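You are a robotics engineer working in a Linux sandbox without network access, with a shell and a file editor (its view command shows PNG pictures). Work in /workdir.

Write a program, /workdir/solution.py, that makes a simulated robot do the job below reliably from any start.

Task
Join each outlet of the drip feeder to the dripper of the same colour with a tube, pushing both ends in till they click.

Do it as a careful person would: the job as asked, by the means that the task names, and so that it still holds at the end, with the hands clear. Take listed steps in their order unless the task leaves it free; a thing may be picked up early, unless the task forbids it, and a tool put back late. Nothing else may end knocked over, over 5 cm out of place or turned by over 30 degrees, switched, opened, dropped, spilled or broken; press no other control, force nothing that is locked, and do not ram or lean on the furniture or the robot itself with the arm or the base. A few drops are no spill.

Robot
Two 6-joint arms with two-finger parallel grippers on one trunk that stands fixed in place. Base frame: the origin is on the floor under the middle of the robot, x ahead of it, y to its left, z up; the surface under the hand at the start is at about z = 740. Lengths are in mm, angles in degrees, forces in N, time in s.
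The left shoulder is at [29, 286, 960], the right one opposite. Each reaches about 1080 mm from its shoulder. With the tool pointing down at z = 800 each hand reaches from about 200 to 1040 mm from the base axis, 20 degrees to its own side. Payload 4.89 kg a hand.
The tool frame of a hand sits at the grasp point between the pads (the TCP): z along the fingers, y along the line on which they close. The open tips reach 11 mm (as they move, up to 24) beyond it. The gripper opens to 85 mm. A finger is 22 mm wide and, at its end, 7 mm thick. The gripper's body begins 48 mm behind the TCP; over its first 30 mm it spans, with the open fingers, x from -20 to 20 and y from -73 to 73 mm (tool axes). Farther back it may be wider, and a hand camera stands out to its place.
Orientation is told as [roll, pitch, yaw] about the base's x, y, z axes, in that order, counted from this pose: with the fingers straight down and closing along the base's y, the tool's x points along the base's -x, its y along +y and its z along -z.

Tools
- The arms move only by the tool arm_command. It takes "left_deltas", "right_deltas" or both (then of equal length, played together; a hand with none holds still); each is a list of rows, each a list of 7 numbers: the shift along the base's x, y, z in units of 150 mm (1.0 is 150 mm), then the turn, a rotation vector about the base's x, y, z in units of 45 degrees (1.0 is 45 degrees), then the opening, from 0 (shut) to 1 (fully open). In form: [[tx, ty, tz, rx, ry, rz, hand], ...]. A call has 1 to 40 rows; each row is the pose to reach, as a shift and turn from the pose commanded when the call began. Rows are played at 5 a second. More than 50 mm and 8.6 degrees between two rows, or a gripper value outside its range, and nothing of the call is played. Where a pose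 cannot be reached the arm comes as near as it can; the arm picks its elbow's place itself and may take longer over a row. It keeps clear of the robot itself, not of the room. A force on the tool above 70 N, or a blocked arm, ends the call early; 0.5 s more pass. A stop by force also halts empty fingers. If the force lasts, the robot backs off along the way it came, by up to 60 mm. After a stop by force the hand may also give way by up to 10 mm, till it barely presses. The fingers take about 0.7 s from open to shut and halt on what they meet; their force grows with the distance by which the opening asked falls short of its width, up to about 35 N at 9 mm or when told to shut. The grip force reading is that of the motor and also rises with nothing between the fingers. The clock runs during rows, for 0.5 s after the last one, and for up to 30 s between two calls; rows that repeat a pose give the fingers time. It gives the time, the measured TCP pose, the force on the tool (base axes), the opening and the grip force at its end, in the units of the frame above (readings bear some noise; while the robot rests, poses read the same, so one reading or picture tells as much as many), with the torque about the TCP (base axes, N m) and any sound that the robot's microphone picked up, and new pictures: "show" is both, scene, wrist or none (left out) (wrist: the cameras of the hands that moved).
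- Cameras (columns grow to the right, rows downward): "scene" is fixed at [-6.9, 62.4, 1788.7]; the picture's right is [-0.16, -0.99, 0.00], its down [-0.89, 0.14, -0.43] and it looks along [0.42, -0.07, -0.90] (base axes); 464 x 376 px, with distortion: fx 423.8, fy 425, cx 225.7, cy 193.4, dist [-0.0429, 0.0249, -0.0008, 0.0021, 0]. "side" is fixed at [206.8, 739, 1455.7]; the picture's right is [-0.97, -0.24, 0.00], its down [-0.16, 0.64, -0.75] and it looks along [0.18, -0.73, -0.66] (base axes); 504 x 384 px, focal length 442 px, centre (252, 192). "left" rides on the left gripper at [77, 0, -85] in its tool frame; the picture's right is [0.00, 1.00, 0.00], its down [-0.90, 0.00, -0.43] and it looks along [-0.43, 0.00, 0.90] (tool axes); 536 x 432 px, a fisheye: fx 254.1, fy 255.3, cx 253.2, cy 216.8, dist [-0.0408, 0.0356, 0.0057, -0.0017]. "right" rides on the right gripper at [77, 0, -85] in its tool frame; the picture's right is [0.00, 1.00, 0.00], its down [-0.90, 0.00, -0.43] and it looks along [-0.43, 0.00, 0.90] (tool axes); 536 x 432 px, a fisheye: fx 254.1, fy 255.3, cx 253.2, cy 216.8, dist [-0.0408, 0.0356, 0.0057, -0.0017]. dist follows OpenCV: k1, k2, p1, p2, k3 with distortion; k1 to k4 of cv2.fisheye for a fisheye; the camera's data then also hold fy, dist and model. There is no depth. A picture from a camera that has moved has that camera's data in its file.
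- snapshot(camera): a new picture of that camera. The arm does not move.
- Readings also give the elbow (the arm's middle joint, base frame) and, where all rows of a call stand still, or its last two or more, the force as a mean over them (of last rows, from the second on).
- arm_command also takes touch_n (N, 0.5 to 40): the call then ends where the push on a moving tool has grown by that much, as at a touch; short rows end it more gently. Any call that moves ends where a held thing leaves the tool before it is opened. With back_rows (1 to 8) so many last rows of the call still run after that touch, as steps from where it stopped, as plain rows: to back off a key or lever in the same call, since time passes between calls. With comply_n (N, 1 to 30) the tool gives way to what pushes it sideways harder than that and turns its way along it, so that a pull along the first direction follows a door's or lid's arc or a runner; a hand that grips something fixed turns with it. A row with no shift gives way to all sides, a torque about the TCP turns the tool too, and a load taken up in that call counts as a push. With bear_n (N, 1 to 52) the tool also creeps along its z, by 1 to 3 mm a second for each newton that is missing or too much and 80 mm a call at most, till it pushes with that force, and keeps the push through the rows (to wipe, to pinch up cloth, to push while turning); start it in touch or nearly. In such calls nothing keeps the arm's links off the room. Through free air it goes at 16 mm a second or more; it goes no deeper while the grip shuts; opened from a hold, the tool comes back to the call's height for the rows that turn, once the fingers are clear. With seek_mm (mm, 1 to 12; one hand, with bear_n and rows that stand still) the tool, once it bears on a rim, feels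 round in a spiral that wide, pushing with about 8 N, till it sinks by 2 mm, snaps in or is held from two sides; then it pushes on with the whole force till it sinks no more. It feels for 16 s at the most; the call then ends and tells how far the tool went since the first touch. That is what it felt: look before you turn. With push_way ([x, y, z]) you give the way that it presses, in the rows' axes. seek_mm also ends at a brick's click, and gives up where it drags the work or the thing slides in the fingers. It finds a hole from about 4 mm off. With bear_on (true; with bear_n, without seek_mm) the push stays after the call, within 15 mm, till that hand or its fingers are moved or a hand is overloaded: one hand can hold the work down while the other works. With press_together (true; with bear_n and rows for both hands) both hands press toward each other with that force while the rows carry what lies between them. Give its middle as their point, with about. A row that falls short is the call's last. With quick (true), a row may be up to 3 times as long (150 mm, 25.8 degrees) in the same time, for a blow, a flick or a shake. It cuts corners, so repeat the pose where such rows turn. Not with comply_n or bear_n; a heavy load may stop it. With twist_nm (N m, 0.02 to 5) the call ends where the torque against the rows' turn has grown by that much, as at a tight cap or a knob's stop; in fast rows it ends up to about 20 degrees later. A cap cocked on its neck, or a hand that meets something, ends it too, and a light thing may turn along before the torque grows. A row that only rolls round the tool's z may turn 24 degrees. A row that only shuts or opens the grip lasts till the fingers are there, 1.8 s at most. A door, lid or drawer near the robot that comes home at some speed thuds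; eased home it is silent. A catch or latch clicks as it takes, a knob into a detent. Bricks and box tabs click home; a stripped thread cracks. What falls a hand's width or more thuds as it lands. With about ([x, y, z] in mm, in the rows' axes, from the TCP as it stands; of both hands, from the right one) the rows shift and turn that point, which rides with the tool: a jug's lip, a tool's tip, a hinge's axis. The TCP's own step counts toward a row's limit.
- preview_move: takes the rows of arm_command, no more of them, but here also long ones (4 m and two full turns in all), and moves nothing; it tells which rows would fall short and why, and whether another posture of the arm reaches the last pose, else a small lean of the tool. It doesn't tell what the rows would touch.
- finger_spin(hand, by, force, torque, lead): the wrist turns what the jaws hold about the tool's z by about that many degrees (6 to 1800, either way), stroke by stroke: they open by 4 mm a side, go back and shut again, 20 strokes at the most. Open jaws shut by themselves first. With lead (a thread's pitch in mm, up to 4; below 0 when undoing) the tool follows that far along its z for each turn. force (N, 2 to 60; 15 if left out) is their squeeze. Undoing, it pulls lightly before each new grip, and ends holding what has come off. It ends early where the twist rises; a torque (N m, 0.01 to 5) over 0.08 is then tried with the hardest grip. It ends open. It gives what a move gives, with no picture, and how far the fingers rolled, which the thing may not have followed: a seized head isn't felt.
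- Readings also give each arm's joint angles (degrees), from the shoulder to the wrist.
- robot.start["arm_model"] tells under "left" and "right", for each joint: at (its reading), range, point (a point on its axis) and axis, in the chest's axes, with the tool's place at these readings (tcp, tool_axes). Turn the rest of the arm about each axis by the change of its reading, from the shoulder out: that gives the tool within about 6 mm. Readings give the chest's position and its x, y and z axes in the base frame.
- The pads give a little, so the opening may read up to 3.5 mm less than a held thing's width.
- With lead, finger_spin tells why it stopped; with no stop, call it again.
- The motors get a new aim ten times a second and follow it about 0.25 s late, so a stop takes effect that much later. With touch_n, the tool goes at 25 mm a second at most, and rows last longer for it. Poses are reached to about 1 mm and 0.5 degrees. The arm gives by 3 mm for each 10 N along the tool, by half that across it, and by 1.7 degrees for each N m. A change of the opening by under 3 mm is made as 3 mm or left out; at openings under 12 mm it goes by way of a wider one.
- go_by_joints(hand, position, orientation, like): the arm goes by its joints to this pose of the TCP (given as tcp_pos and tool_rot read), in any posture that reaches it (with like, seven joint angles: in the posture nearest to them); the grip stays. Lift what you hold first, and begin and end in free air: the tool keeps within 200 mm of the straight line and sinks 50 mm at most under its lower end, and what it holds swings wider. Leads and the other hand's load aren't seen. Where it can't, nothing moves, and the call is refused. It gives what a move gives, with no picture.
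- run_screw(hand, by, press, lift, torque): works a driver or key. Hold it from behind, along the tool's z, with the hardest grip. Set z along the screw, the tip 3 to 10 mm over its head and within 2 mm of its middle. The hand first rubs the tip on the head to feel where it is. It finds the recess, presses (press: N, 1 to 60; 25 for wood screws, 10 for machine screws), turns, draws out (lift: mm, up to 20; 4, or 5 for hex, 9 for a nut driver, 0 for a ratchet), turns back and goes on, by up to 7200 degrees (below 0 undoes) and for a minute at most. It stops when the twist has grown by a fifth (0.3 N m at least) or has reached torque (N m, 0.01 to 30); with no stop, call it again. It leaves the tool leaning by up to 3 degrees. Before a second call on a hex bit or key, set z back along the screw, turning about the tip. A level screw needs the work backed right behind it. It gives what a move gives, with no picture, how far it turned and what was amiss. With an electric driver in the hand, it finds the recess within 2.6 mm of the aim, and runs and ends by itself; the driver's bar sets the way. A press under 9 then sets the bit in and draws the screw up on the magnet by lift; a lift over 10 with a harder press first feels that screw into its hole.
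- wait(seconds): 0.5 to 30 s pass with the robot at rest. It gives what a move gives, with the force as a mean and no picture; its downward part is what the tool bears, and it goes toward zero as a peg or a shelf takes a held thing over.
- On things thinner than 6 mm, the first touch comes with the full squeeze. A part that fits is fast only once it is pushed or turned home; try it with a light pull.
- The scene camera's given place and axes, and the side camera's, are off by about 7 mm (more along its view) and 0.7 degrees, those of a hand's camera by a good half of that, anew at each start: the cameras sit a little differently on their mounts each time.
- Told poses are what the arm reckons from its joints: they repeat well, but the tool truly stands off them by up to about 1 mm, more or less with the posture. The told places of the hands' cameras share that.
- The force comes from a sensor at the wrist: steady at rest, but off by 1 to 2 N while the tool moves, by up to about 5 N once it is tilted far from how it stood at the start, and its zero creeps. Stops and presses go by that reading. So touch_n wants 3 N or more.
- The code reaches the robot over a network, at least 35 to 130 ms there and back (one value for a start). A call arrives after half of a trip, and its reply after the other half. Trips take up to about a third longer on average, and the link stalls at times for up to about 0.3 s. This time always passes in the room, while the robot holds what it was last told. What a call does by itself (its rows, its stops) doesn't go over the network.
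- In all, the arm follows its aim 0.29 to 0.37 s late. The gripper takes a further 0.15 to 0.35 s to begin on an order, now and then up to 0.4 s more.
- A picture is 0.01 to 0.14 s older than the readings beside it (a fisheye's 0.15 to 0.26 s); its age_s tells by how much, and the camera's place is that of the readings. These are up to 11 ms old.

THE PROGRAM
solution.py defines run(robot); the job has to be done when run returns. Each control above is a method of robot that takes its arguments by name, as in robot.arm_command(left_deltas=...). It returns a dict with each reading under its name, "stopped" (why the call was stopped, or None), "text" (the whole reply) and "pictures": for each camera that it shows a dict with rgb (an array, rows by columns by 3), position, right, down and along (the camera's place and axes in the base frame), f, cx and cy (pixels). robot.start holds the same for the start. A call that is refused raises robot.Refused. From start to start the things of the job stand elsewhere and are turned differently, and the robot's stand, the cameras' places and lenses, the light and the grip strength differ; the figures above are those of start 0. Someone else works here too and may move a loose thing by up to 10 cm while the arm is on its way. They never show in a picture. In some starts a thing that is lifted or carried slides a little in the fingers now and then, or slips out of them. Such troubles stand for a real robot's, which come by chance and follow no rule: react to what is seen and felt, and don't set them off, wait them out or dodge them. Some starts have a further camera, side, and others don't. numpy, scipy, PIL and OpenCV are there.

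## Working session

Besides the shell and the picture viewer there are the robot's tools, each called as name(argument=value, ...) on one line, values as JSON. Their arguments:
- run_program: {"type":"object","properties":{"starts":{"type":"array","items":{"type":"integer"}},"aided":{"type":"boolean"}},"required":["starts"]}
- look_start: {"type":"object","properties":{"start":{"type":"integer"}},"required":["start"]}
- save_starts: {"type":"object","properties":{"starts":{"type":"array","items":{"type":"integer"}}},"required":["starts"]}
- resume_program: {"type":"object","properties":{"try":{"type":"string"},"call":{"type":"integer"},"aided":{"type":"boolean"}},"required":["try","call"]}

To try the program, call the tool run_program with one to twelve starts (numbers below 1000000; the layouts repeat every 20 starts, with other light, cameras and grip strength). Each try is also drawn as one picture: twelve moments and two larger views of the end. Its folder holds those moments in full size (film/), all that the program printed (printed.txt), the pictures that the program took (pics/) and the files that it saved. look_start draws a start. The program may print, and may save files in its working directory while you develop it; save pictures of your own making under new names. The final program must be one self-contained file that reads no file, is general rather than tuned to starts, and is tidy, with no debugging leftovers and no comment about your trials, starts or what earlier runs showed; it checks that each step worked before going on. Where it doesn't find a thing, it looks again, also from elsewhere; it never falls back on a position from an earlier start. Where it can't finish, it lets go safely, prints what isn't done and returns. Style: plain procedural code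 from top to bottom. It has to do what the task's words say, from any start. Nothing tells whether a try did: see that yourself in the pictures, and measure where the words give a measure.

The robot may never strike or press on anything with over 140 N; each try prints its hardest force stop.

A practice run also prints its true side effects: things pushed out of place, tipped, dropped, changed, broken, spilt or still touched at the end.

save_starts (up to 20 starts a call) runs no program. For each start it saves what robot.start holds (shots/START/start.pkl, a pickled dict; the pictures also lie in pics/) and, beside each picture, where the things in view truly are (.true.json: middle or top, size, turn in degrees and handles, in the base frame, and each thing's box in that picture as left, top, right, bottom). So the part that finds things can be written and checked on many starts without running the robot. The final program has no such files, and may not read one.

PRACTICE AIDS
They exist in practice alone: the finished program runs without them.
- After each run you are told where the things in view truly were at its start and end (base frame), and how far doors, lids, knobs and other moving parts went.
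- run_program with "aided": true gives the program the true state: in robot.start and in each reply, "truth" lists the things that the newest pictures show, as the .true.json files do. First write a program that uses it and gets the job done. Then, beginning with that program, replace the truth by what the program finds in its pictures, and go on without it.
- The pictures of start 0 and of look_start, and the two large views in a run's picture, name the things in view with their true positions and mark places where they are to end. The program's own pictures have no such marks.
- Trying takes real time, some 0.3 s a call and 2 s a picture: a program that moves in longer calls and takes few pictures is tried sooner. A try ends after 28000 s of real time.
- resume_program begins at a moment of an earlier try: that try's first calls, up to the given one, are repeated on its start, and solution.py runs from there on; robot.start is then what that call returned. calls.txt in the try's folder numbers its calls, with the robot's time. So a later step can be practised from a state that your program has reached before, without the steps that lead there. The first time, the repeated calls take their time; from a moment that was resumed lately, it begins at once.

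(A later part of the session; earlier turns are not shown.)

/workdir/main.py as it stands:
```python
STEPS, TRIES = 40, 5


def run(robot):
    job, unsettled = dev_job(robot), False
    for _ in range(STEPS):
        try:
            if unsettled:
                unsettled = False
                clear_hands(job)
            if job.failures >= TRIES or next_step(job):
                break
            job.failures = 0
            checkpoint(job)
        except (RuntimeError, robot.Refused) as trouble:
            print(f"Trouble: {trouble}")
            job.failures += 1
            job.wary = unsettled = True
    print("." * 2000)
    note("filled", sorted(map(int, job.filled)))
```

View /workdir/v/a.png

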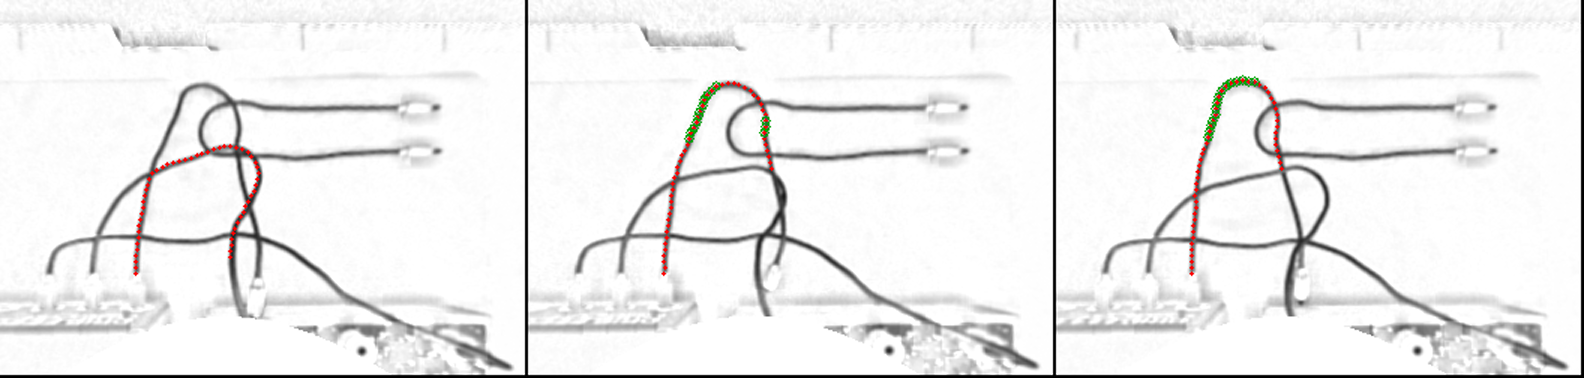

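```bash
cd /workdir; ls; wc -l src/*.py main.py; cat build.sh; cat src/a_core.py
```

```text
a.txt
b.txt
base.py
bias.py
brief.py
build.sh
cam.py
crop.py
dev.py
ed.py
kin.py
lint.py
main.py
main_full.py
mm.py
mont.py
p1.py
pics
rep.py
resume.txt
runs
shots
show.py
solution.py
src
src_015
src_023
src_027
src_030
src_033
src_old
start0
t1.py
t2.py
t3.py
t4.py
t5.py
t6.py
t7.py
t8.py
tr.py
u1.py
u10.py
u2.py
u3.py
u4.py
u5.py
u6.py
u7.py
u8.py
u9.py
v
w1.py
w2.py
w3.py
w4.py
w5.py
x1.py
x2.py
x3.py
x4.py
x5.py
y1.py
y2.py
y3.py
y4.py
y5.py
y6.py
y7.py
z1.py
z2.py
z3.py
z4.py
z5.py
z6.py
  136 src/a_core.py
  162 src/b_fixtures.py
  187 src/c_tubes.py
  226 src/d_motion.py
  108 src/e_survey.py
  623 src/f_job.py
   67 src/z_dev.py
   20 main.py
 1529 total
#!/bin/sh
cd /workdir && cat src/[a-z]_*.py main.py > solution.py && python3 -c "import ast;ast.parse(open('solution.py').read())" && wc -l solution.py
"""Join each outlet of the drip feeder to the dripper of the same colour with a tube.

Lengths are in mm and angles in degrees. A pose is (x, y, z, yaw, tilt, roll): the fingers
point `tilt` ahead of straight down, toward `yaw`. A frame is (x, y, z, yaw). The feeder's frame
has its origin at the foot of the front face, x into the feeder and y to the left.
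"""
from itertools import islice, product
from types import SimpleNamespace

import cv2
import numpy as np
from numpy.lib.stride_tricks import sliding_window_view
from scipy.optimize import least_squares, linear_sum_assignment
from scipy.spatial.transform import Rotation

X, Y, Z = np.eye(3)
HANDS = ("left", "right")
SIDE = {"left": 1, "right": -1}
OTHER = {"left": "right", "right": "left"}

TABLE = 745.0
MAT_EDGE, TABLE_EDGE = -218.0, -225.0
FEEDER_SIZE = np.array([100.0, 250.0, 120.0])
OUTLETS = np.array([[0.0, y, 42.0] for y in range(-100, 101, 40)])
OUTLET_RADII = (4.0, 15.0)
DRIPPER_RADII = (4.0, 11.0)
DRIPPER_HEIGHT = 81.3
# A plug is measured from its shoulder: the barb lies ahead of it, the grip and collar behind.
BARB, GRIP, COLLAR = 12.0, 22.0, 6.0
GRIP_RADIUS, COLLAR_RADIUS = 6.5, 3.75


# ---------------------------------------------------------------- geometry

def turn(axis, degrees):
    return cv2.Rodrigues(np.radians(degrees) * np.asarray(axis, float))[0]


def rotation_vector(matrix):
    return Rotation.from_matrix(matrix).as_rotvec()


def unit(v):
    return v / (np.linalg.norm(v, axis=-1, keepdims=True) + 1e-12)


def distance(a, b):
    return np.linalg.norm(np.asarray(a) - np.asarray(b), axis=-1)


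def wrapped(degrees):
    return (degrees + 180) % 360 - 180


def heading(yaw, pitch=0.0):
    return turn(Z, yaw) @ turn(Y, -pitch) @ X


def to_base(frame, points):
    return np.asarray(points, float) @ turn(Z, frame[3]).T + frame[:3]


def to_frame(frame, points):
    return (np.asarray(points, float) - frame[:3]) @ turn(Z, frame[3])


def tool_axes(pose):
    return turn(Z, pose[3]) @ turn(X, pose[5]) @ turn(Y, 180 - pose[4])


def pose_with(tool_point, place, angles):
    """The pose with these angles that brings a point of the tool to this place."""
    pose = np.r_[place, angles].astype(float)
    pose[:3] -= tool_axes(pose) @ tool_point
    return pose


def shifted(pose, shift):
    return pose + np.r_[shift, 0, 0, 0]


def grid(*ranges):
    return np.stack(np.meshgrid(*ranges, indexing="ij"), -1)


# ---------------------------------------------------------------- cameras

def make_view(picture, hand, offset, gains):
    """A hand camera's picture, white-balanced and with its mounting offset taken out."""
    axes = np.array([picture["right"], picture["down"], picture["along"]], float)
    view = SimpleNamespace(hand=hand, lens=picture, told=(np.array(picture["position"], float), axes))
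    view.rgb = (picture["rgb"] * gains).astype(np.float32)
    return mounted(view, offset)


def mounted(view, offset):
    place, axes = view.told
    view.place = place + offset[:3] @ axes
    view.axes = turn(offset[3:], 1.0).T @ axes
    return view


def lens_curve(lens, angle):
    return angle * np.polyval([*lens["dist"][3::-1], 1.0], angle * angle)


def project(view, points):
    lens = view.lens
    q = (np.asarray(points, float) - view.place) @ view.axes.T
    off_axis = np.hypot(q[..., 0], q[..., 1]) + 1e-9
    scale = lens_curve(lens, np.arctan2(off_axis, q[..., 2])) / off_axis
    return q[..., :2] * scale[..., None] * [lens["f"], lens["fy"]] + [lens["cx"], lens["cy"]]


def rays(view, pixels):
    lens = view.lens
    xy = (np.asarray(pixels, float) - [lens["cx"], lens["cy"]]) / [lens["f"], lens["fy"]]
    table = np.linspace(0, 1.5, 300)
    angle = np.interp(np.linalg.norm(xy, axis=-1), lens_curve(lens, table), table)[..., None]
    return np.concatenate([unit(xy) * np.sin(angle), np.cos(angle)], -1) @ view.axes


def in_sight(view, points):
    """Which points show in the part of the picture that the hand's own fingers leave free."""
    q = unit((np.asarray(points, float) - view.place) @ view.axes.T)
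    pixels = project(view, points)
    inside = np.all((pixels > 2) & (pixels < np.array(view.rgb.shape[1::-1]) - 3), -1)
    return inside & (q[..., 2] > 0.55) & (q[..., 1] < 0.06 + 0.8 * q[..., 0] ** 2)


def sample(view, image, points):
    """What an image of this view holds at a grid of points in space."""
    pixels = project(view, points).astype(np.float32)
    return cv2.remap(image, pixels, None, cv2.INTER_LINEAR)
```

```bash
cd /workdir; cat src/b_fixtures.py src/c_tubes.py
```

```text
# ---------------------------------------------------------------- seeing the feeder and the drippers

def white_gains(view, points):
    """Gains that turn the commonest light colour at these points, the mat's, into a grey of value 1."""
    colours = sample(view, cv2.blur(view.lens["rgb"], (3, 3)), points)[in_sight(view, points)] + 1.0
    colours = colours[colours.sum(1) > 0.6 * np.median(colours.sum(1))]
    colours = colours[::len(colours) // 800 + 1]
    tints = np.log(colours[:, ::2] / colours[:, 1:2])
    alike = distance(tints[:, None], tints) < 0.025
    return 1 / np.median(colours[alike[alike.sum(1).argmax()]], 0)


def greens(view):
    """How green each pixel is, and how far that green leans to blue (plugs 0.65, feeder 0.4)."""
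    red, green, _ = cv2.split(view.rgb)
    soft_red, soft_green, soft_blue = cv2.split(cv2.GaussianBlur(view.rgb, (0, 0), 1.2))
    return (green - red) / (green + red + 0.05), (soft_blue - soft_red) / np.maximum(soft_green - soft_red, 0.01)


def outlines(mask):
    return cv2.findContours(mask, cv2.RETR_EXTERNAL, cv2.CHAIN_APPROX_NONE)[0]


def find_feeder(views, table):
    """The feeder's rough frame: its footprint is where both its foot and its top look green."""
    floor = grid(np.arange(200, 1000, 2.0), np.arange(-600, 600, 2.0), [table])[:, :, 0]
    footprint = np.zeros(floor.shape[:2], np.uint8)
    for view in views:
        amount, blueness = greens(view)
        mask = ((amount > 0.05) & (blueness > -0.1) & (blueness < 0.62) & (view.rgb[..., 1] > 0.1)).astype(np.uint8)
        mask = cv2.morphologyEx(mask, cv2.MORPH_OPEN, np.ones((3, 3), np.uint8))
        for outline in outlines(mask):
            if cv2.contourArea(outline) > 800:
                cv2.fillConvexPoly(mask, cv2.convexHull(outline), 2)
        footprint |= (sample(view, mask, floor) == 2) & (sample(view, mask, floor + FEEDER_SIZE[2] * Z) == 2)
    if not footprint.any():
        return None
    columns, rows = max(outlines(footprint), key=cv2.contourArea)[:, 0].T
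    middle, size, angle = cv2.minAreaRect(floor[rows, columns, :2].astype(np.float32))
    if size[0] > size[1]:
        size, angle = size[::-1], angle + 90
    if np.abs(size - FEEDER_SIZE[:2]).max() > 50:
        return None
    yaw = (angle + 90) % 180 - 90
    return np.r_[np.r_[middle, table] - heading(yaw) * FEEDER_SIZE[0] / 2, yaw]


def patch(middle, across, along, reach, step):
    ticks = np.arange(-reach, reach + step / 2, step)
    return middle + grid(ticks, ticks) @ np.array([across, along])


def circle_votes(image, radii, step):
    """For each pixel, how well the edges around it follow circles of these radii."""
    gx, gy = (cv2.Sobel(image, cv2.CV_32F, *order) / (8 * step) for order in ((1, 0), (0, 1)))
    xx, yy, xy = (gx * gx).sum(-1), (gy * gy).sum(-1), (gx * gy).sum(-1)
    strength = (xx + yy + 1e-3) ** 0.6
    half = int(max(radii) / step) + 4
    y, x = np.mgrid[-half:half + 1, -half:half + 1] * step
    angle = np.arctan2(y, x)
    rings = [np.exp(-0.5 * ((np.hypot(x, y) - radius) / max(step, 0.45)) ** 2) for radius in radii]
    weight = sum(ring / ring.sum() for ring in rings)
    return (cv2.filter2D((xx - yy) / strength, -1, weight * np.cos(2 * angle))
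            + cv2.filter2D(2 * xy / strength, -1, weight * np.sin(2 * angle)))


def find_socket(view, guess, across, along, radii, reach):
    """The middle of a socket near a guess in the plane of its face, and how clearly it shows."""
    step, rim = 0.4, int((max(radii) + 2) / 0.4)
    points = patch(guess, across, along, reach + rim * step, step)
    votes = circle_votes(sample(view, view.rgb, points), radii, step)[rim:-rim, rim:-rim]
    top = votes.max()
    peak = np.argwhere(votes == top)[0]
    near = distance(grid(*map(np.arange, votes.shape)), peak) < 4
    weight = np.maximum(votes - 0.8 * top, 1e-9) * near
    return np.average(points[rim:-rim, rim:-rim].reshape(-1, 3), 0, weight.ravel()), top


def find_drippers(view, frame, side):
    """The three drippers on one side of the feeder, from the inner one outward."""
    points = to_base(frame, grid(np.arange(-120, 200.0), side * np.arange(130, 560.0), [DRIPPER_HEIGHT])[:, :, 0])
    image = sample(view, view.rgb, points)
    radius = np.hypot(*np.mgrid[-9:10, -9:10])
    ring = ((radius > 5.2) & (radius < 9.2)).astype(np.float32)
    colour = cv2.filter2D(image, -1, ring / ring.sum())
    spread = np.sqrt(np.abs(cv2.filter2D(image ** 2, -1, ring / ring.sum()) - colour ** 2).sum(-1))
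    score = circle_votes(image, DRIPPER_RADII, 1.0) * np.minimum(colour.max(-1), 1) / (spread + 0.15)
    score *= in_sight(view, points)
    found = []
    for _ in range(8):
        best = np.unravel_index(score.argmax(), score.shape)
        found.append((points[best], score[best]))
        score[distance(points, points[best]) < 22] = 0
    rows = [(sa * sb * sc, [a, b, c]) for a, sa in found for b, sb in found for c, sc in found
            if distance(a + c, 2 * b) < 12 and 70 < distance(a, b) < 90
            and distance(a, frame[:3]) < distance(c, frame[:3])]
    return np.array(max(rows, key=lambda row: row[0])[1]) if rows else None


def find_wall(view, frame):
    """The y of the table's right edge, where its wood ends at the wall."""
    points = frame[:3] + grid(np.arange(-60, 160, 5.0), np.arange(-480, -760, -2.0), [0])[:, :, 0]
    red, _, blue = np.median(sample(view, view.rgb, points), 0).T
    warmth = (red - blue) / (red + blue + 0.05)
    return points[0, (warmth[:-8] - warmth[8:]).argmax() + 1, 1]


def socket_colour(view, middle, across, along):
    """The colour of the ring round a socket's hole, with its brightness taken out."""
    angles = np.linspace(0, 2 * np.pi, 24, endpoint=False)[:, None]
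    points = middle + 7.5 * (np.cos(angles) * across + np.sin(angles) * along)
    colour = np.median(sample(view, view.rgb, points[None])[0], 0)
    return colour / colour.sum()


def find_outlet_row(view, frame):
    """The six outlets in the plane of the feeder's face, for a frame that is only roughly known."""
    points = to_base(frame, grid([0], np.arange(-170, 171.0), np.arange(-10, 95.0))[0])
    votes = circle_votes(sample(view, view.rgb, points), OUTLET_RADII, 1.0)
    votes = cv2.GaussianBlur(cv2.dilate(np.sqrt(np.maximum(votes, 0)), np.ones((9, 11))), (0, 0), 2)
    total = sum(votes[k * 40 + 35:k * 40 + 106] for k in range(6))
    row, column = np.unravel_index(total.argmax(), total.shape)
    return points[row + 35 + 40 * np.arange(6), column]


def sightings_of(view, frame, sockets, reach):
    """(view, number, pixel) for each socket seen well; 0 to 5 are outlets, the others drippers."""
    found = []
    for number, guess in sockets.items():
        across, along, radii = (heading(frame[3] + 90), Z, OUTLET_RADII) if number < 6 else (X, Y, DRIPPER_RADII)
        facing = abs(unit(guess - view.place) @ np.cross(across, along))
        if facing > 0.45 and distance(guess, view.place) < 520 * facing and in_sight(view, guess):
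            middle, clarity = find_socket(view, guess, across, along, radii, reach)
            if clarity > 0.05 and distance(middle, guess) < reach - 0.5:
                found.append((view, number, project(view, middle)))
    return found


def socket_places(frame, drippers):
    return dict(enumerate(np.vstack([to_base(frame, OUTLETS), drippers])))


def adjust_survey(views, sightings, frame, drippers, known_offsets):
    """Fit the feeder's frame, the drippers and, unless known, the cameras' mounting offsets to the sightings."""
    def unpack(x):
        offsets = known_offsets or dict(zip(HANDS, x[:12].reshape(2, 6)))
        for view in views:
            mounted(view, offsets[view.hand])
        return offsets, x[12:16], x[16:].reshape(6, 3)

    def errors(x):
        _, new_frame, new_drippers = unpack(x)
        places = socket_places(new_frame, new_drippers)
        misses = [project(view, places[number]) - pixel for view, number, pixel in sightings]
        heights = new_drippers[:, 2] - new_frame[2] - DRIPPER_HEIGHT
        return np.r_[np.ravel(misses), x[:12] * np.tile([0.1] * 3 + [1.0] * 3, 2), heights, (x - first)[12:] / 200]

    first = np.r_[np.zeros(12), frame, drippers.ravel()]
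    fit = least_squares(errors, first, loss="soft_l1", f_scale=0.7, max_nfev=30)
    return *unpack(fit.x), np.median(np.abs(errors(fit.x)[:2 * len(sightings)]))


# ---------------------------------------------------------------- seeing plugs and tubes
# A plug is (x, y, z, yaw, pitch): the middle of its shoulder and the way its barb points.

def plug_point(plug, along):
    return plug[:3] + along * heading(*plug[3:])


def plug_share(view):
    """How much of each pixel a plug fills, from 0 to about 1."""
    amount, blueness = greens(view)
    tint = np.clip(2.2 - np.abs(blueness - 0.68) / 0.1, 0, 1)
    return np.clip(2 * amount / (1 + np.abs(amount)) / 0.48, 0, 1.2) * tint * (view.rgb[..., 1] > 0.2)


def held_share(view):
    """The same for a plug between the fingers, which mirrors its surroundings and so looks paler."""
    red, green, blue = cv2.split(cv2.GaussianBlur(view.rgb, (0, 0), 0.6))
    return np.clip(np.minimum((green - red) / (green + red + 0.05) / 0.18, (green - blue) / (green + blue + 0.05) / 0.05), 0, 1)


def silhouette(eye, ways, plug, blur):
    """How much a plug's grip and collar cover of these rays from an eye."""
    axis, to_plug = heading(*plug[3:]), plug[:3] - eye
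    cosine, normal = ways @ axis, np.cross(ways, axis)
    sine = np.linalg.norm(normal, axis=1) + 1e-6
    aside = np.abs(normal @ to_plug) / sine
    along = (cosine * (ways @ to_plug) - axis @ to_plug) / sine
    depth = -np.inf
    for radius, back in ((GRIP_RADIUS, GRIP), (COLLAR_RADIUS, GRIP + COLLAR)):
        bulge = np.sqrt(np.maximum(radius ** 2 - aside ** 2, 0)) * np.abs(cosine)
        depth = np.maximum(depth, np.minimum(radius - aside, bulge + np.minimum(-along, along + back * sine)))
    return 0.5 + 0.5 * np.tanh(depth / blur)


def fit_plug(views, guess, leeway, share_of=plug_share):
    """Fit a plug to its green outline in these views; gives the plug and how much of it matches."""
    seen = []
    for view in views:
        middle = plug_point(guess, -14)
        pixel_size = distance(middle, view.place) / view.lens["f"]
        ticks = np.arange(-int(26 / pixel_size), int(26 / pixel_size) + 1)
        pixels = (grid(ticks, ticks).reshape(-1, 2) + project(view, middle)).round().astype(int)
        pixels = pixels[np.all((pixels >= 0) & (pixels < view.rgb.shape[1::-1]), 1)]
        pixels = pixels[silhouette(view.place, rays(view, pixels), guess, 4.0) > 0.02]
        share = share_of(view)[pixels[:, 1], pixels[:, 0]]
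        if (share > 0.5).sum() < 10:
            return guess, 0.0
        share = np.clip((share / np.median(share[share > 0.5]) - 0.15) / 0.7, 0, 1)
        lit = (view.rgb[pixels[:, 1], pixels[:, 0], 1] > 0.3) | (share > 0.5)
        seen.append((view.place, rays(view, pixels), share, np.where(lit, 1, 0.3), pixel_size))

    def errors(plug, softness):
        misses = [(silhouette(eye, ways, plug, softness * size) - share) * weight for eye, ways, share, weight, size in seen]
        return np.concatenate(misses + [(plug - guess) / leeway])

    plug = guess
    for softness in (3.0, 0.8):
        plug = least_squares(errors, plug, args=(softness,), x_scale=[1, 1, 1, 4, 4], max_nfev=15).x
    matches = []
    for eye, ways, share, _, size in seen:
        cover = silhouette(eye, ways, plug, 0.8 * size)
        matches.append(np.minimum(cover, share).sum() / np.maximum(cover, share).sum())
    return plug, min(matches)


def nearest_view(views, point):
    return min(views, key=lambda view: distance(view.place, point) + 1000 * ~in_sight(view, point))


def turned_round(plug):
    return np.r_[plug_point(plug, -GRIP - 2), plug[3] + 180, -plug[4]]


def fit_either_way(views, guess):
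    """Fit a plug that lies on the mat, turned round if its collar shows at the other end."""
    view = nearest_view(views, plug_point(guess, -GRIP / 2))
    straight, turned = (fit_plug([view], plug, [6, 6, 0.02, 15, 0.02]) for plug in (guess, turned_round(guess)))
    return turned if turned[1] > straight[1] + 0.01 else straight


def loose_share(view, known):
    """Plug green in a view, with the known plugs blotted out."""
    share = plug_share(view)
    for plug in known:
        ends = project(view, [plug_point(plug, 0), plug_point(plug, -GRIP - COLLAR)]).astype(int).tolist()
        cv2.line(share, *ends, 0, int(21 * view.lens["f"] / distance(plug[:3], view.place)) + 1)
    return share


def dark_lines(light):
    """How much darker than its surroundings each pixel of a thin line is, from 0 to 1."""
    around = cv2.morphologyEx(light, cv2.MORPH_CLOSE, np.ones((11, 11), np.uint8))
    return (around - light) / (around + 0.05)


def mat_maps(views, points, seated):
    """Plug green and tube black at a grid of points, each taken from the nearest view that shows it."""
    green, black = np.zeros((2, *points.shape[:2]), np.float32)
    nearest = np.full(points.shape[:2], np.inf)
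    for view in views:
        reach = np.where(in_sight(view, points), distance(points, view.place), np.inf)
        better = reach < nearest
        nearest[better] = reach[better]
        green[better] = sample(view, loose_share(view, seated), points)[better]
        black[better] = dark_lines(sample(view, view.rgb.max(-1), points))[better]
    return np.minimum(green, 1), black


def spot_plugs(green, black, points):
    """The plugs in maps of the mat, found by laying a plug's shape on them at every yaw."""
    spacing = distance(points[0, 0], points[0, 1])
    half, yaws = int(44 / spacing), np.arange(-180, 180, 7.5)
    ticks = np.arange(-half, half + 1) * spacing
    along, aside = np.moveaxis([grid(ticks, ticks).reshape(-1, 2) @ turn(Z, yaw)[:2, :2] for yaw in yaws], -1, 0)
    outside = np.minimum(np.maximum(np.abs(aside) - GRIP_RADIUS, np.abs(along) - GRIP / 2),
                         np.maximum(np.abs(aside) - COLLAR_RADIUS, np.abs(along + GRIP / 2) - COLLAR))
    body = np.clip(0.5 - outside / spacing, 0, 1)
    shapes = (body - 0.6 * (1 - body) * (outside < 5)) / body.sum(1, keepdims=True)
    tails = (np.abs(aside) < 3) * np.sign(-along) * (np.abs(np.abs(along) - 35) < 8)
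    likely = cv2.blur(green, (5, 5)) > 0.5
    near_green, near_black = (sliding_window_view(np.pad(image, half), (len(ticks),) * 2)[likely].reshape(-1, len(ticks) ** 2)
                              for image in (green, black))
    scores = near_green @ shapes.T + 0.3 * near_black @ (tails / np.abs(tails).sum(1, keepdims=True)).T
    places, plugs = points[likely], []
    while scores.max(initial=0) > 0.36:
        place, which = np.unravel_index(scores.argmax(), scores.shape)
        plugs.append(np.r_[places[place] + GRIP / 2 * heading(yaws[which]), yaws[which], 0])
        offset = (places - plug_point(plugs[-1], -14)) @ turn(Z, yaws[which])
        scores[(np.abs(offset[:, 0]) < 21) & (np.abs(offset[:, 1]) < 11)] = 0
    return plugs


def spot_in_space(views, points, known):
    """A plug that need not lie flat: it is where every view shows green, with a dark line from its tail.

    Gives it with how well it matches, first as it seems to point and then turned round.
    """
    shares = [np.minimum(loose_share(view, known), 1) for view in views]
    shown = [in_sight(view, points) & (distance(points, view.place) < 480) for view in views]
    score = sum(sample(view, cv2.erode(share, None), points) * seen for view, share, seen in zip(views, shares, shown))
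    score /= sum(shown) + 1
    best = np.unravel_index(score.argmax(), score.shape)
    note("  space %.2f" % score.max())
    if score[best] < 0.3:
        return []
    middle = points[(distance(points, points[best]) < 20) & (score > 0.7 * score[best])].mean(0)
    clear = [(view, share) for view, share, seen in zip(views, shares, shown)
             if seen[best] and sample(view, share, points)[best] > 0.3]
    angles = grid(np.arange(-180, 180, 7.5), np.arange(-75, 76, 7.5)).reshape(-1, 2)
    lines = middle + np.array([heading(*pair) for pair in angles])[:, None] * np.arange(9, -48, -3)[:, None]
    votes = sum(sample(view, share, lines[:, :8]).mean(1) + sample(view, dark_lines(view.rgb.max(-1)), lines[:, 10:]).mean(1)
                for view, share in clear)
    guess = np.r_[middle + (GRIP / 2 + 1) * heading(*angles[votes.argmax()]), angles[votes.argmax()]]
    return [fit_plug([view for view, _ in clear], plug, [6, 6, 6, 5, 5]) for plug in (guess, turned_round(guess))]


STRIDE, TUBE_STRIDES = 6.0, (66, 80)


def tube_paths(black, points, plug):
    """The likeliest paths of the tube from a plug's tail and their scores, one stride longer each time."""
    spacing, bends = distance(points[0, 0], points[0, 1]), np.radians(np.arange(-24, 25, 6))
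    paths, totals = np.r_[plug_point(plug, -GRIP - COLLAR)[:2], np.radians(plug[3] + 180)][None, None], np.zeros(1)
    for count in range(1, TUBE_STRIDES[1]):
        yaws = (paths[:, -1, 2:] + bends).ravel()
        places = np.repeat(paths[:, -1, :2], len(bends), 0) + STRIDE * np.c_[np.cos(yaws), np.sin(yaws)]
        cells = ((places - points[0, 0, :2]) / spacing)[None, :, ::-1].astype(np.float32)
        darkness = np.minimum(cv2.remap(black, cells, None, cv2.INTER_LINEAR)[0] / 0.6, 1)
        totals = (totals[:, None] - 3 * bends ** 2).ravel() + darkness
        order = np.argsort(-totals)
        kinds = np.c_[places // 3, np.degrees(yaws) % 360 // 12][order] @ [1e6, 1e3, 1]
        keep = order[np.sort(np.unique(kinds, return_index=True)[1])[:150]]
        paths, totals = np.hstack([paths[keep // len(bends)], np.c_[places, yaws][keep, None]]), totals[keep]
        yield paths, totals / count


def follow_tube(black, points, plug, others):
    """For each other plug, how well a whole tube leads there from this one."""
    fits = np.zeros(len(others))
    tails = [plug_point(other, -GRIP - COLLAR)[:2] for other in others]
    for paths, scores in islice(tube_paths(black, points, plug), TUBE_STRIDES[0], None):
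        for k, other in enumerate(others):
            arrived = (distance(paths[:, -1, :2], tails[k]) < 7) & (np.cos(paths[:, -1, 2] - np.radians(other[3])) > 0.7)
            fits[k] = max(fits[k], (arrived * scores).max())
    return fits
```

```bash
cd /workdir; cat src/d_motion.py src/e_survey.py
```

```text
# ---------------------------------------------------------------- the arms and the room they need

JOINTS = [0, 1, 3, 4, 5, 6]
WIDE, OPEN, SHUT = 0.36, 0.25, 0.0


def arm_at(job, hand, angles):
    """The tool's place and axes, and a point and the axis of each joint, at these joint angles."""
    model = job.model[hand]
    spin, shift, points, axes = np.eye(3), job.chest, [], []
    for joint, angle in zip(JOINTS, angles):
        point, axis = np.array(model["point"][joint]), unit(np.array(model["axis"][joint]))
        points.append(spin @ point + shift)
        axes.append(spin @ axis)
        spin = spin @ turn(axis, angle - model["at"][joint])
        shift = points[-1] - spin @ point
    return spin @ model["tcp"] + shift, spin @ np.transpose(model["tool_axes"]), np.array(points), np.array(axes)


def joints_for(job, hand, pose, angles):
    """The joint angles near these that reach a pose, or None where it is out of reach."""
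    goal = tool_axes(pose)
    limits = np.array(job.model[hand]["range"])[JOINTS]
    for _ in range(25):
        place, spin, points, axes = arm_at(job, hand, angles)
        error = np.r_[(pose[:3] - place) / 300, cv2.Rodrigues(goal @ spin.T)[0].ravel()]
        if np.linalg.norm(error) < 3e-3:
            within = np.all((angles > limits[:, 0] + 2) & (angles < limits[:, 1] - 2))
            folded = 158 - 0.4 * max(0, 88 - angles[4])  # past this the wrist meets the upper arm
            behind = points[2, 0] < -60 and SIDE[hand] * points[2, 1] < 248  # the elbow would meet the trunk
            return angles if within and 14 < angles[2] < folded and not behind else None
        slopes = np.vstack([np.cross(axes, place - points).T / 300, axes.T])
        change = slopes.T @ np.linalg.solve(slopes @ slopes.T + 1e-4 * np.eye(6), error)
        angles = angles + np.degrees(change * min(1, 0.3 / np.abs(change).max()))
    return None


def balls_along(corners, radius, count):
    """Balls (x, y, z, radius) strung along a line through these corners."""
    line = np.vstack([np.linspace(a, b, count) for a, b in zip(corners, corners[1:])])
    return np.c_[line, np.full(len(line), radius)]


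def hand_balls():
    """The hand, opened for a plug, in tool axes."""
    edge = np.array([[11, 17.5, 24], [11, 17.5, 12], [11, 23, 6], [11, 23, -13], [15, 42, -20], [19, 65, -70], [19, 40, -92]])
    parts = [balls_along(edge * [x, y, 1], 0, 5) for x in (-1, 0, 1) for y in (-1, 1)]
    parts += [balls_along([[-11, -17, 24], [-11, 17, 24], [11, 17, 24], [11, -17, 24], [-11, -17, 24]], 0, 5),
              balls_along([[0, 0, -30], [0, 0, -80]], 19, 5),
              balls_along([[0, 0, -118], [0, 0, -242]], 42, 6),
              balls_along([[30, 0, -105], [80, 0, -98]], 22, 3),
              balls_along([[-40, -10, -112], [-40, -10, -92], [-40, 10, -92], [-40, 10, -112]], 16, 2)]
    return np.vstack(parts)


HAND_BALLS = hand_balls()
BULK = HAND_BALLS[:, 3] > 0


def link_balls(job, hand, angles):
    points = arm_at(job, hand, angles)[2]
    return np.vstack([balls_along([points[2], points[2] + 1.2 * (points[1] - points[0])], 62, 3),
                      balls_along([points[2], points[3]], 48, 9),
                      balls_along([points[3] + 20 * unit(points[3] - points[4]), points[4], points[5]], 46, 4)])


def balls_at(pose):
    return np.c_[HAND_BALLS[:, :3] @ tool_axes(pose).T + pose[:3], HAND_BALLS[:, 3]]


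def gap_to_boxes(balls, boxes):
    """The least gap between balls and boxes, each given as (frame, low corner, high corner)."""
    gap = np.inf
    for frame, low, high in boxes:
        points = to_frame(frame, balls[:, :3])
        beyond = np.maximum(low - points, points - high)
        gap = min(gap, (np.linalg.norm(np.maximum(beyond, 0), axis=1) + np.minimum(beyond.max(1), 0) - balls[:, 3]).min())
    return gap


def planter_frame(job, hand):
    inner, middle, outer = job.drippers[:3] if hand == "left" else job.drippers[3:]
    across = (outer - inner) * SIDE[hand]
    return np.r_[middle[:2], job.feeder[2], np.degrees(np.arctan2(-across[0], across[1]))]


def fixture_boxes(job):
    """The feeder with its cap, and each planter with its plants and drippers."""
    boxes = [(job.feeder, [0, -125, 0], [100, 125, 120]), (job.feeder, [38, -107, 0], [82, -63, 136])]
    for hand in HANDS:
        frame = planter_frame(job, hand)
        boxes += [(frame, [-27, -124, 0], [77, 124, 56]), (frame, [24, -105, 0], [68, 105, 76]),
                  (frame, [-11, -91, 0], [11, 91, 66])]
    return boxes


def in_reach(job, hand, stops):
    """Whether the robot, too, finds that the arm gets through these poses."""
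    poses = steps(job.pose[hand], stops, 30)
    rows = [row_to(job, hand, part[-1]) for part in np.array_split(np.array(poses), min(len(poses), 40))]
    return "short" not in job.robot.preview_move(**{hand + "_deltas": rows})["text"]


def room_for(job, hand, stops, boxes=()):
    """How much room the arm has to spare on a way through these poses; below 0 it must not go."""
    angles, other = job.joints[hand], OTHER[hand]
    others = np.vstack([link_balls(job, other, job.joints[other]), balls_at(job.pose[other])[BULK]])
    fixtures = fixture_boxes(job) + list(boxes)
    bounds = [(job.room, [-330, -2000, -500], [2000, 2000, 0]), (np.zeros(4), [-2000, -2000, 0], [2000, job.wall, 2000])]
    room = np.inf
    for pose in steps(job.pose[hand], stops, 60, 12):
        angles = joints_for(job, hand, pose, angles)
        if angles is None:
            return -100.0
        tool, links = balls_at(pose), link_balls(job, hand, angles)
        bulk = np.vstack([links, tool[BULK]])
        between = distance(bulk[:, None, :3], others[:, :3]) - bulk[:, 3:] - others[:, 3]
        room = min(room, gap_to_boxes(tool, fixtures), gap_to_boxes(bulk, bounds),
                   gap_to_boxes(links, fixtures) - 10, between.min() - 20)
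    return room if room < -1 or in_reach(job, hand, stops) else -100.0


# ---------------------------------------------------------------- moving

FAST = 45  # the stride of a move through free air


def take_in(job, reply):
    job.reply = reply
    job.clicked |= any(sound in str(reply.get("heard")) for sound in ("snap", "click"))
    job.popped |= "pop" in str(reply.get("heard"))
    if reply.get("heard") and DEV.job: note("  heard", reply["heard"])
    for hand in HANDS:
        spin = Rotation.from_euler("xyz", reply[hand + "_tool_rot"], degrees=True)
        yaw, roll, pitch = spin.as_euler("ZXY", degrees=True)
        before = job.pose[hand][3] if hand in job.pose else 0.0
        job.pose[hand] = np.r_[reply[hand + "_tcp_pos"], before + wrapped(yaw - before), -pitch, roll]
        job.joints[hand] = np.array(reply[hand + "_joint angles"])[JOINTS]
    return reply


def steps(start, stops, stride, swing=7.0):
    poses = []
    for stop in stops:
        count = max(distance(start[:3], stop[:3]) / stride, distance(start[3:], stop[3:]) / swing)
        poses += list(np.linspace(start, stop, int(count) + 2)[1:])
        start = stop
    return poses


def row_to(job, hand, pose):
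    spin = np.degrees(rotation_vector(tool_axes(pose) @ tool_axes(job.pose[hand]).T))
    return [float(value) for value in (*(pose[:3] - job.aim[hand]) / 150, *spin / 45, job.grip[hand])]


def move(job, ways, stride=FAST):
    """Take each hand through its list of poses; raise RuntimeError where one does not get there.

    Once anything has gone wrong, all but the fast moves through free air stop at a touch or a taut tube.
    """
    poses = {hand: steps(job.pose[hand], stops, stride) for hand, stops in ways.items()}
    count = max(map(len, poses.values()))
    guard = {"touch_n": 10} if job.wary and stride < FAST else {}
    for part in np.array_split(np.arange(count), -(-count // 24)):
        goals = {hand: [way[min(k, len(way) - 1)] for k in part] for hand, way in poses.items()}
        rows = {hand + "_deltas": [row_to(job, hand, goal) for goal in goals[hand]] for hand in ways}
        reply = take_in(job, job.robot.arm_command(**rows, **guard))
        job.aim.update({hand: job.pose[hand][:3] for hand in ways})
        if reply["stopped"]:
            job.located = False
            raise RuntimeError(f"a move was stopped: {reply['stopped']}")
        misses = np.array([job.pose[hand] - goals[hand][-1] for hand in ways])
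        if np.abs(misses[:, :3]).max() > 15 or np.abs(misses[:, 3:]).max() > 5:
            note("short", reply["text"])
            raise RuntimeError("an arm fell short of its goal")


def press_to(job, hand, place, stride=4.0, touch_n=None):
    """Shift the place that a hand aims at, whether or not it is free to follow; tells if it was stopped."""
    shift = place - job.aim[hand]
    shifts = np.linspace(0, shift / 150, int(np.linalg.norm(shift) / stride) + 2)[1:]
    rows = {hand + "_deltas": [[*row, 0, 0, 0, job.grip[hand]] for row in shifts.tolist()]}
    reply = take_in(job, job.robot.arm_command(**rows, **({"touch_n": touch_n} if touch_n else {})))
    job.aim[hand] = job.pose[hand][:3] if reply["stopped"] else place
    if reply["stopped"] and not touch_n:
        raise RuntimeError(f"a push was stopped: {reply['stopped']}")
    return bool(reply["stopped"])


def force_on(job, hand):
    return np.array(job.reply[hand + "_force"])


def set_grip(job, hand, opening):
    """Ease off any push, then open or shut the fingers."""
    if distance(job.aim[hand], job.pose[hand][:3]) > 2.5:
        press_to(job, hand, job.pose[hand][:3])
    job.grip[hand] = opening
    move(job, {hand: [job.pose[hand]]})


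def look(job, hand):
    """A picture from a hand's camera, taken once the arm has come to rest."""
    take_in(job, job.robot.wait(seconds=0.5))
    return make_view(job.robot.snapshot(camera=hand)["pictures"][hand], hand, job.offsets[hand], job.gains[hand])


def in_frame(frame, pose):
    """A pose given in a frame, as a pose in the base frame."""
    return np.r_[to_base(frame, pose[:3]), frame[3] + pose[3], pose[4:]]


def new_job(robot):
    """All that the program knows. Sockets 0 to 5 are the outlets, 6 to 11 the drippers."""
    start = robot.start
    job = SimpleNamespace(robot=robot, model=start["arm_model"], chest=np.array(start["chest position"]),
                          pose={}, joints={}, grip=dict.fromkeys(HANDS, OPEN), clicked=False, popped=False,
                          offsets={hand: np.zeros(6) for hand in HANDS}, room=None, outlet_for=None, located=False,
                          filled=set(), mat=SimpleNamespace(tubes=[]), carrier=None, dragged=False, wary=False, failures=0)
    take_in(job, start)
    job.aim = {hand: job.pose[hand][:3] for hand in HANDS}
    table = grid(np.arange(300, 700, 8.0), np.arange(-400, 400, 8.0), [TABLE])[:, :, 0]
    job.gains = {hand: white_gains(make_view(start["pictures"][hand], hand, np.zeros(6), 1), table) for hand in HANDS}
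    return job


# ---------------------------------------------------------------- the survey

CAMERA, GAZE = np.array([77.0, 0, -85]), np.array([-0.3, 0, 0.954])


def viewing(target, angles, reach):
    """The pose from which the hand's camera sees a target clear of the fingers."""
    return pose_with(CAMERA + reach * GAZE, target, angles)


def rest_pose(job, hand):
    return in_frame(job.room, np.array([-70, SIDE[hand] * 235, 250, 0, 0, 0.0]))


def risen(job, pose):
    """A pose taken up, and more upright, to a height at which the hand passes over everything."""
    return np.r_[pose[:2], max(pose[2], job.room[2] + 200), pose[3], np.clip(pose[4], -30, 30), pose[5]]


def go_rest(job, *hands):
    """Take hands to rest; one that has reached over to the other's half goes first."""
    for over in (True, False):
        ways = {hand: [risen(job, job.pose[hand]), rest_pose(job, hand)] for hand in hands
                if distance(job.pose[hand], rest_pose(job, hand)) > 5
                and over == (SIDE[hand] * to_frame(job.room, job.pose[hand][:3])[1] < -130)}
        if ways:
            move(job, ways)


def survey_poses(job, hand):
    """Views from many sides, which show the sockets and tell how the camera sits on the hand."""
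    s = SIDE[hand]
    shots = [([30, s * 285, 80], [0, 0, 0], 230), ([0, s * 90, 41], [-s * 40, 25, 0], 240),
             ([0, s * 10, 41], [0, 30, 0], 210), ([0, s * 130, 50], [s * 40, 25, 0], 240),
             ([30, s * 260, 80], [80, 5, 0], 210), ([30, s * 260, 80], [15 + s * 15, -45, 0], 230)]
    return [in_frame(job.feeder, viewing(*shot)) for shot in shots]


def spot_feeder(job):
    """Find the feeder roughly from high over the table: at first from where the hands are, else from elsewhere."""
    for x, y in ((None, None), (480, 170), (600, 140), (380, 200))[job.room is not None:]:
        if x is not None:
            move(job, {hand: [np.array([x, SIDE[hand] * y - 70, TABLE + 380, 0, 0, 0])] for hand in HANDS})
        frame = find_feeder([look(job, hand) for hand in HANDS], TABLE)
        if frame is not None:
            return frame
    raise RuntimeError("the feeder was not found")


def spot_drippers(job, hand):
    """Find the three drippers on a hand's side from above; gives them and the view."""
    for shift in ([0, 0, 0], [-40, -SIDE[hand] * 40, 40], [40, -SIDE[hand] * 30, 80]):
        move(job, {hand: [shifted(survey_poses(job, hand)[0], shift)]})
        view = look(job, hand)
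        drippers = find_drippers(view, job.feeder, SIDE[hand])
        if drippers is not None:
            return drippers, view
    raise RuntimeError(f"the {hand} drippers were not found")


def match_colours(job, fronts, tops):
    """For each dripper, the outlet of the same colour."""
    across, places = heading(job.feeder[3] + 90), to_base(job.feeder, OUTLETS)
    outlets = np.mean([[socket_colour(view, place, across, Z) for place in places] for view in fronts], 0)
    drippers = np.array([socket_colour(tops[HANDS[k // 3]], place, X, Y) for k, place in enumerate(job.drippers)])
    return linear_sum_assignment(distance(drippers[:, None], outlets) ** 2)[1]


def survey(job):
    """Find the feeder and the drippers; the first time also the wall, the cameras' offsets and the colours."""
    first_time = job.outlet_for is None
    job.feeder = spot_feeder(job)
    if first_time:
        job.room = job.feeder
    go_rest(job, *HANDS)
    rough, views, sightings, fronts, tops = {}, [], [], [], {}
    for hand in HANDS:
        rough[hand], tops[hand] = spot_drippers(job, hand)
    job.drippers = np.vstack([rough[hand] for hand in HANDS])
    if first_time:
        job.wall = find_wall(tops["right"], job.feeder)
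    for first, hand in zip((6, 9), HANDS):
        views.append(tops[hand])
        sightings += sightings_of(tops[hand], job.feeder, dict(enumerate(rough[hand], first)), 5)
        for number, pose in enumerate(survey_poses(job, hand)[1:]):
            if room_for(job, hand, [pose]) > 0:
                move(job, {hand: [pose]})
                views.append(look(job, hand))
                if number == 1:
                    fronts.append(views[-1])
                    row = find_outlet_row(views[-1], job.feeder)
                    sightings += sightings_of(views[-1], job.feeder, dict(enumerate(row)), 11)
        go_rest(job, hand)
    for reach in (12, 4, None):
        fit = adjust_survey(views, sightings, job.feeder, job.drippers, None if first_time else job.offsets)
        offsets, job.feeder, job.drippers, miss = fit
        note("survey", len(sightings), "miss %.2f" % miss, job.feeder, offsets)
        if reach:
            places = socket_places(job.feeder, job.drippers)
            sightings = [one for view in views for one in sightings_of(view, job.feeder, places, reach)]
    if len(sightings) < 30 - 2 * len(job.filled) or miss > 0.8 + 0.1 * len(job.filled) or not fronts:
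        raise RuntimeError("the pictures of the sockets do not agree")
    if first_time:
        job.room, job.offsets, job.outlet_for = job.feeder, offsets, match_colours(job, fronts, tops)
    job.located = True
    note("drippers", to_frame(job.feeder, job.drippers).round(1).tolist(), job.outlet_for, "wall", job.wall - job.feeder[1])
```

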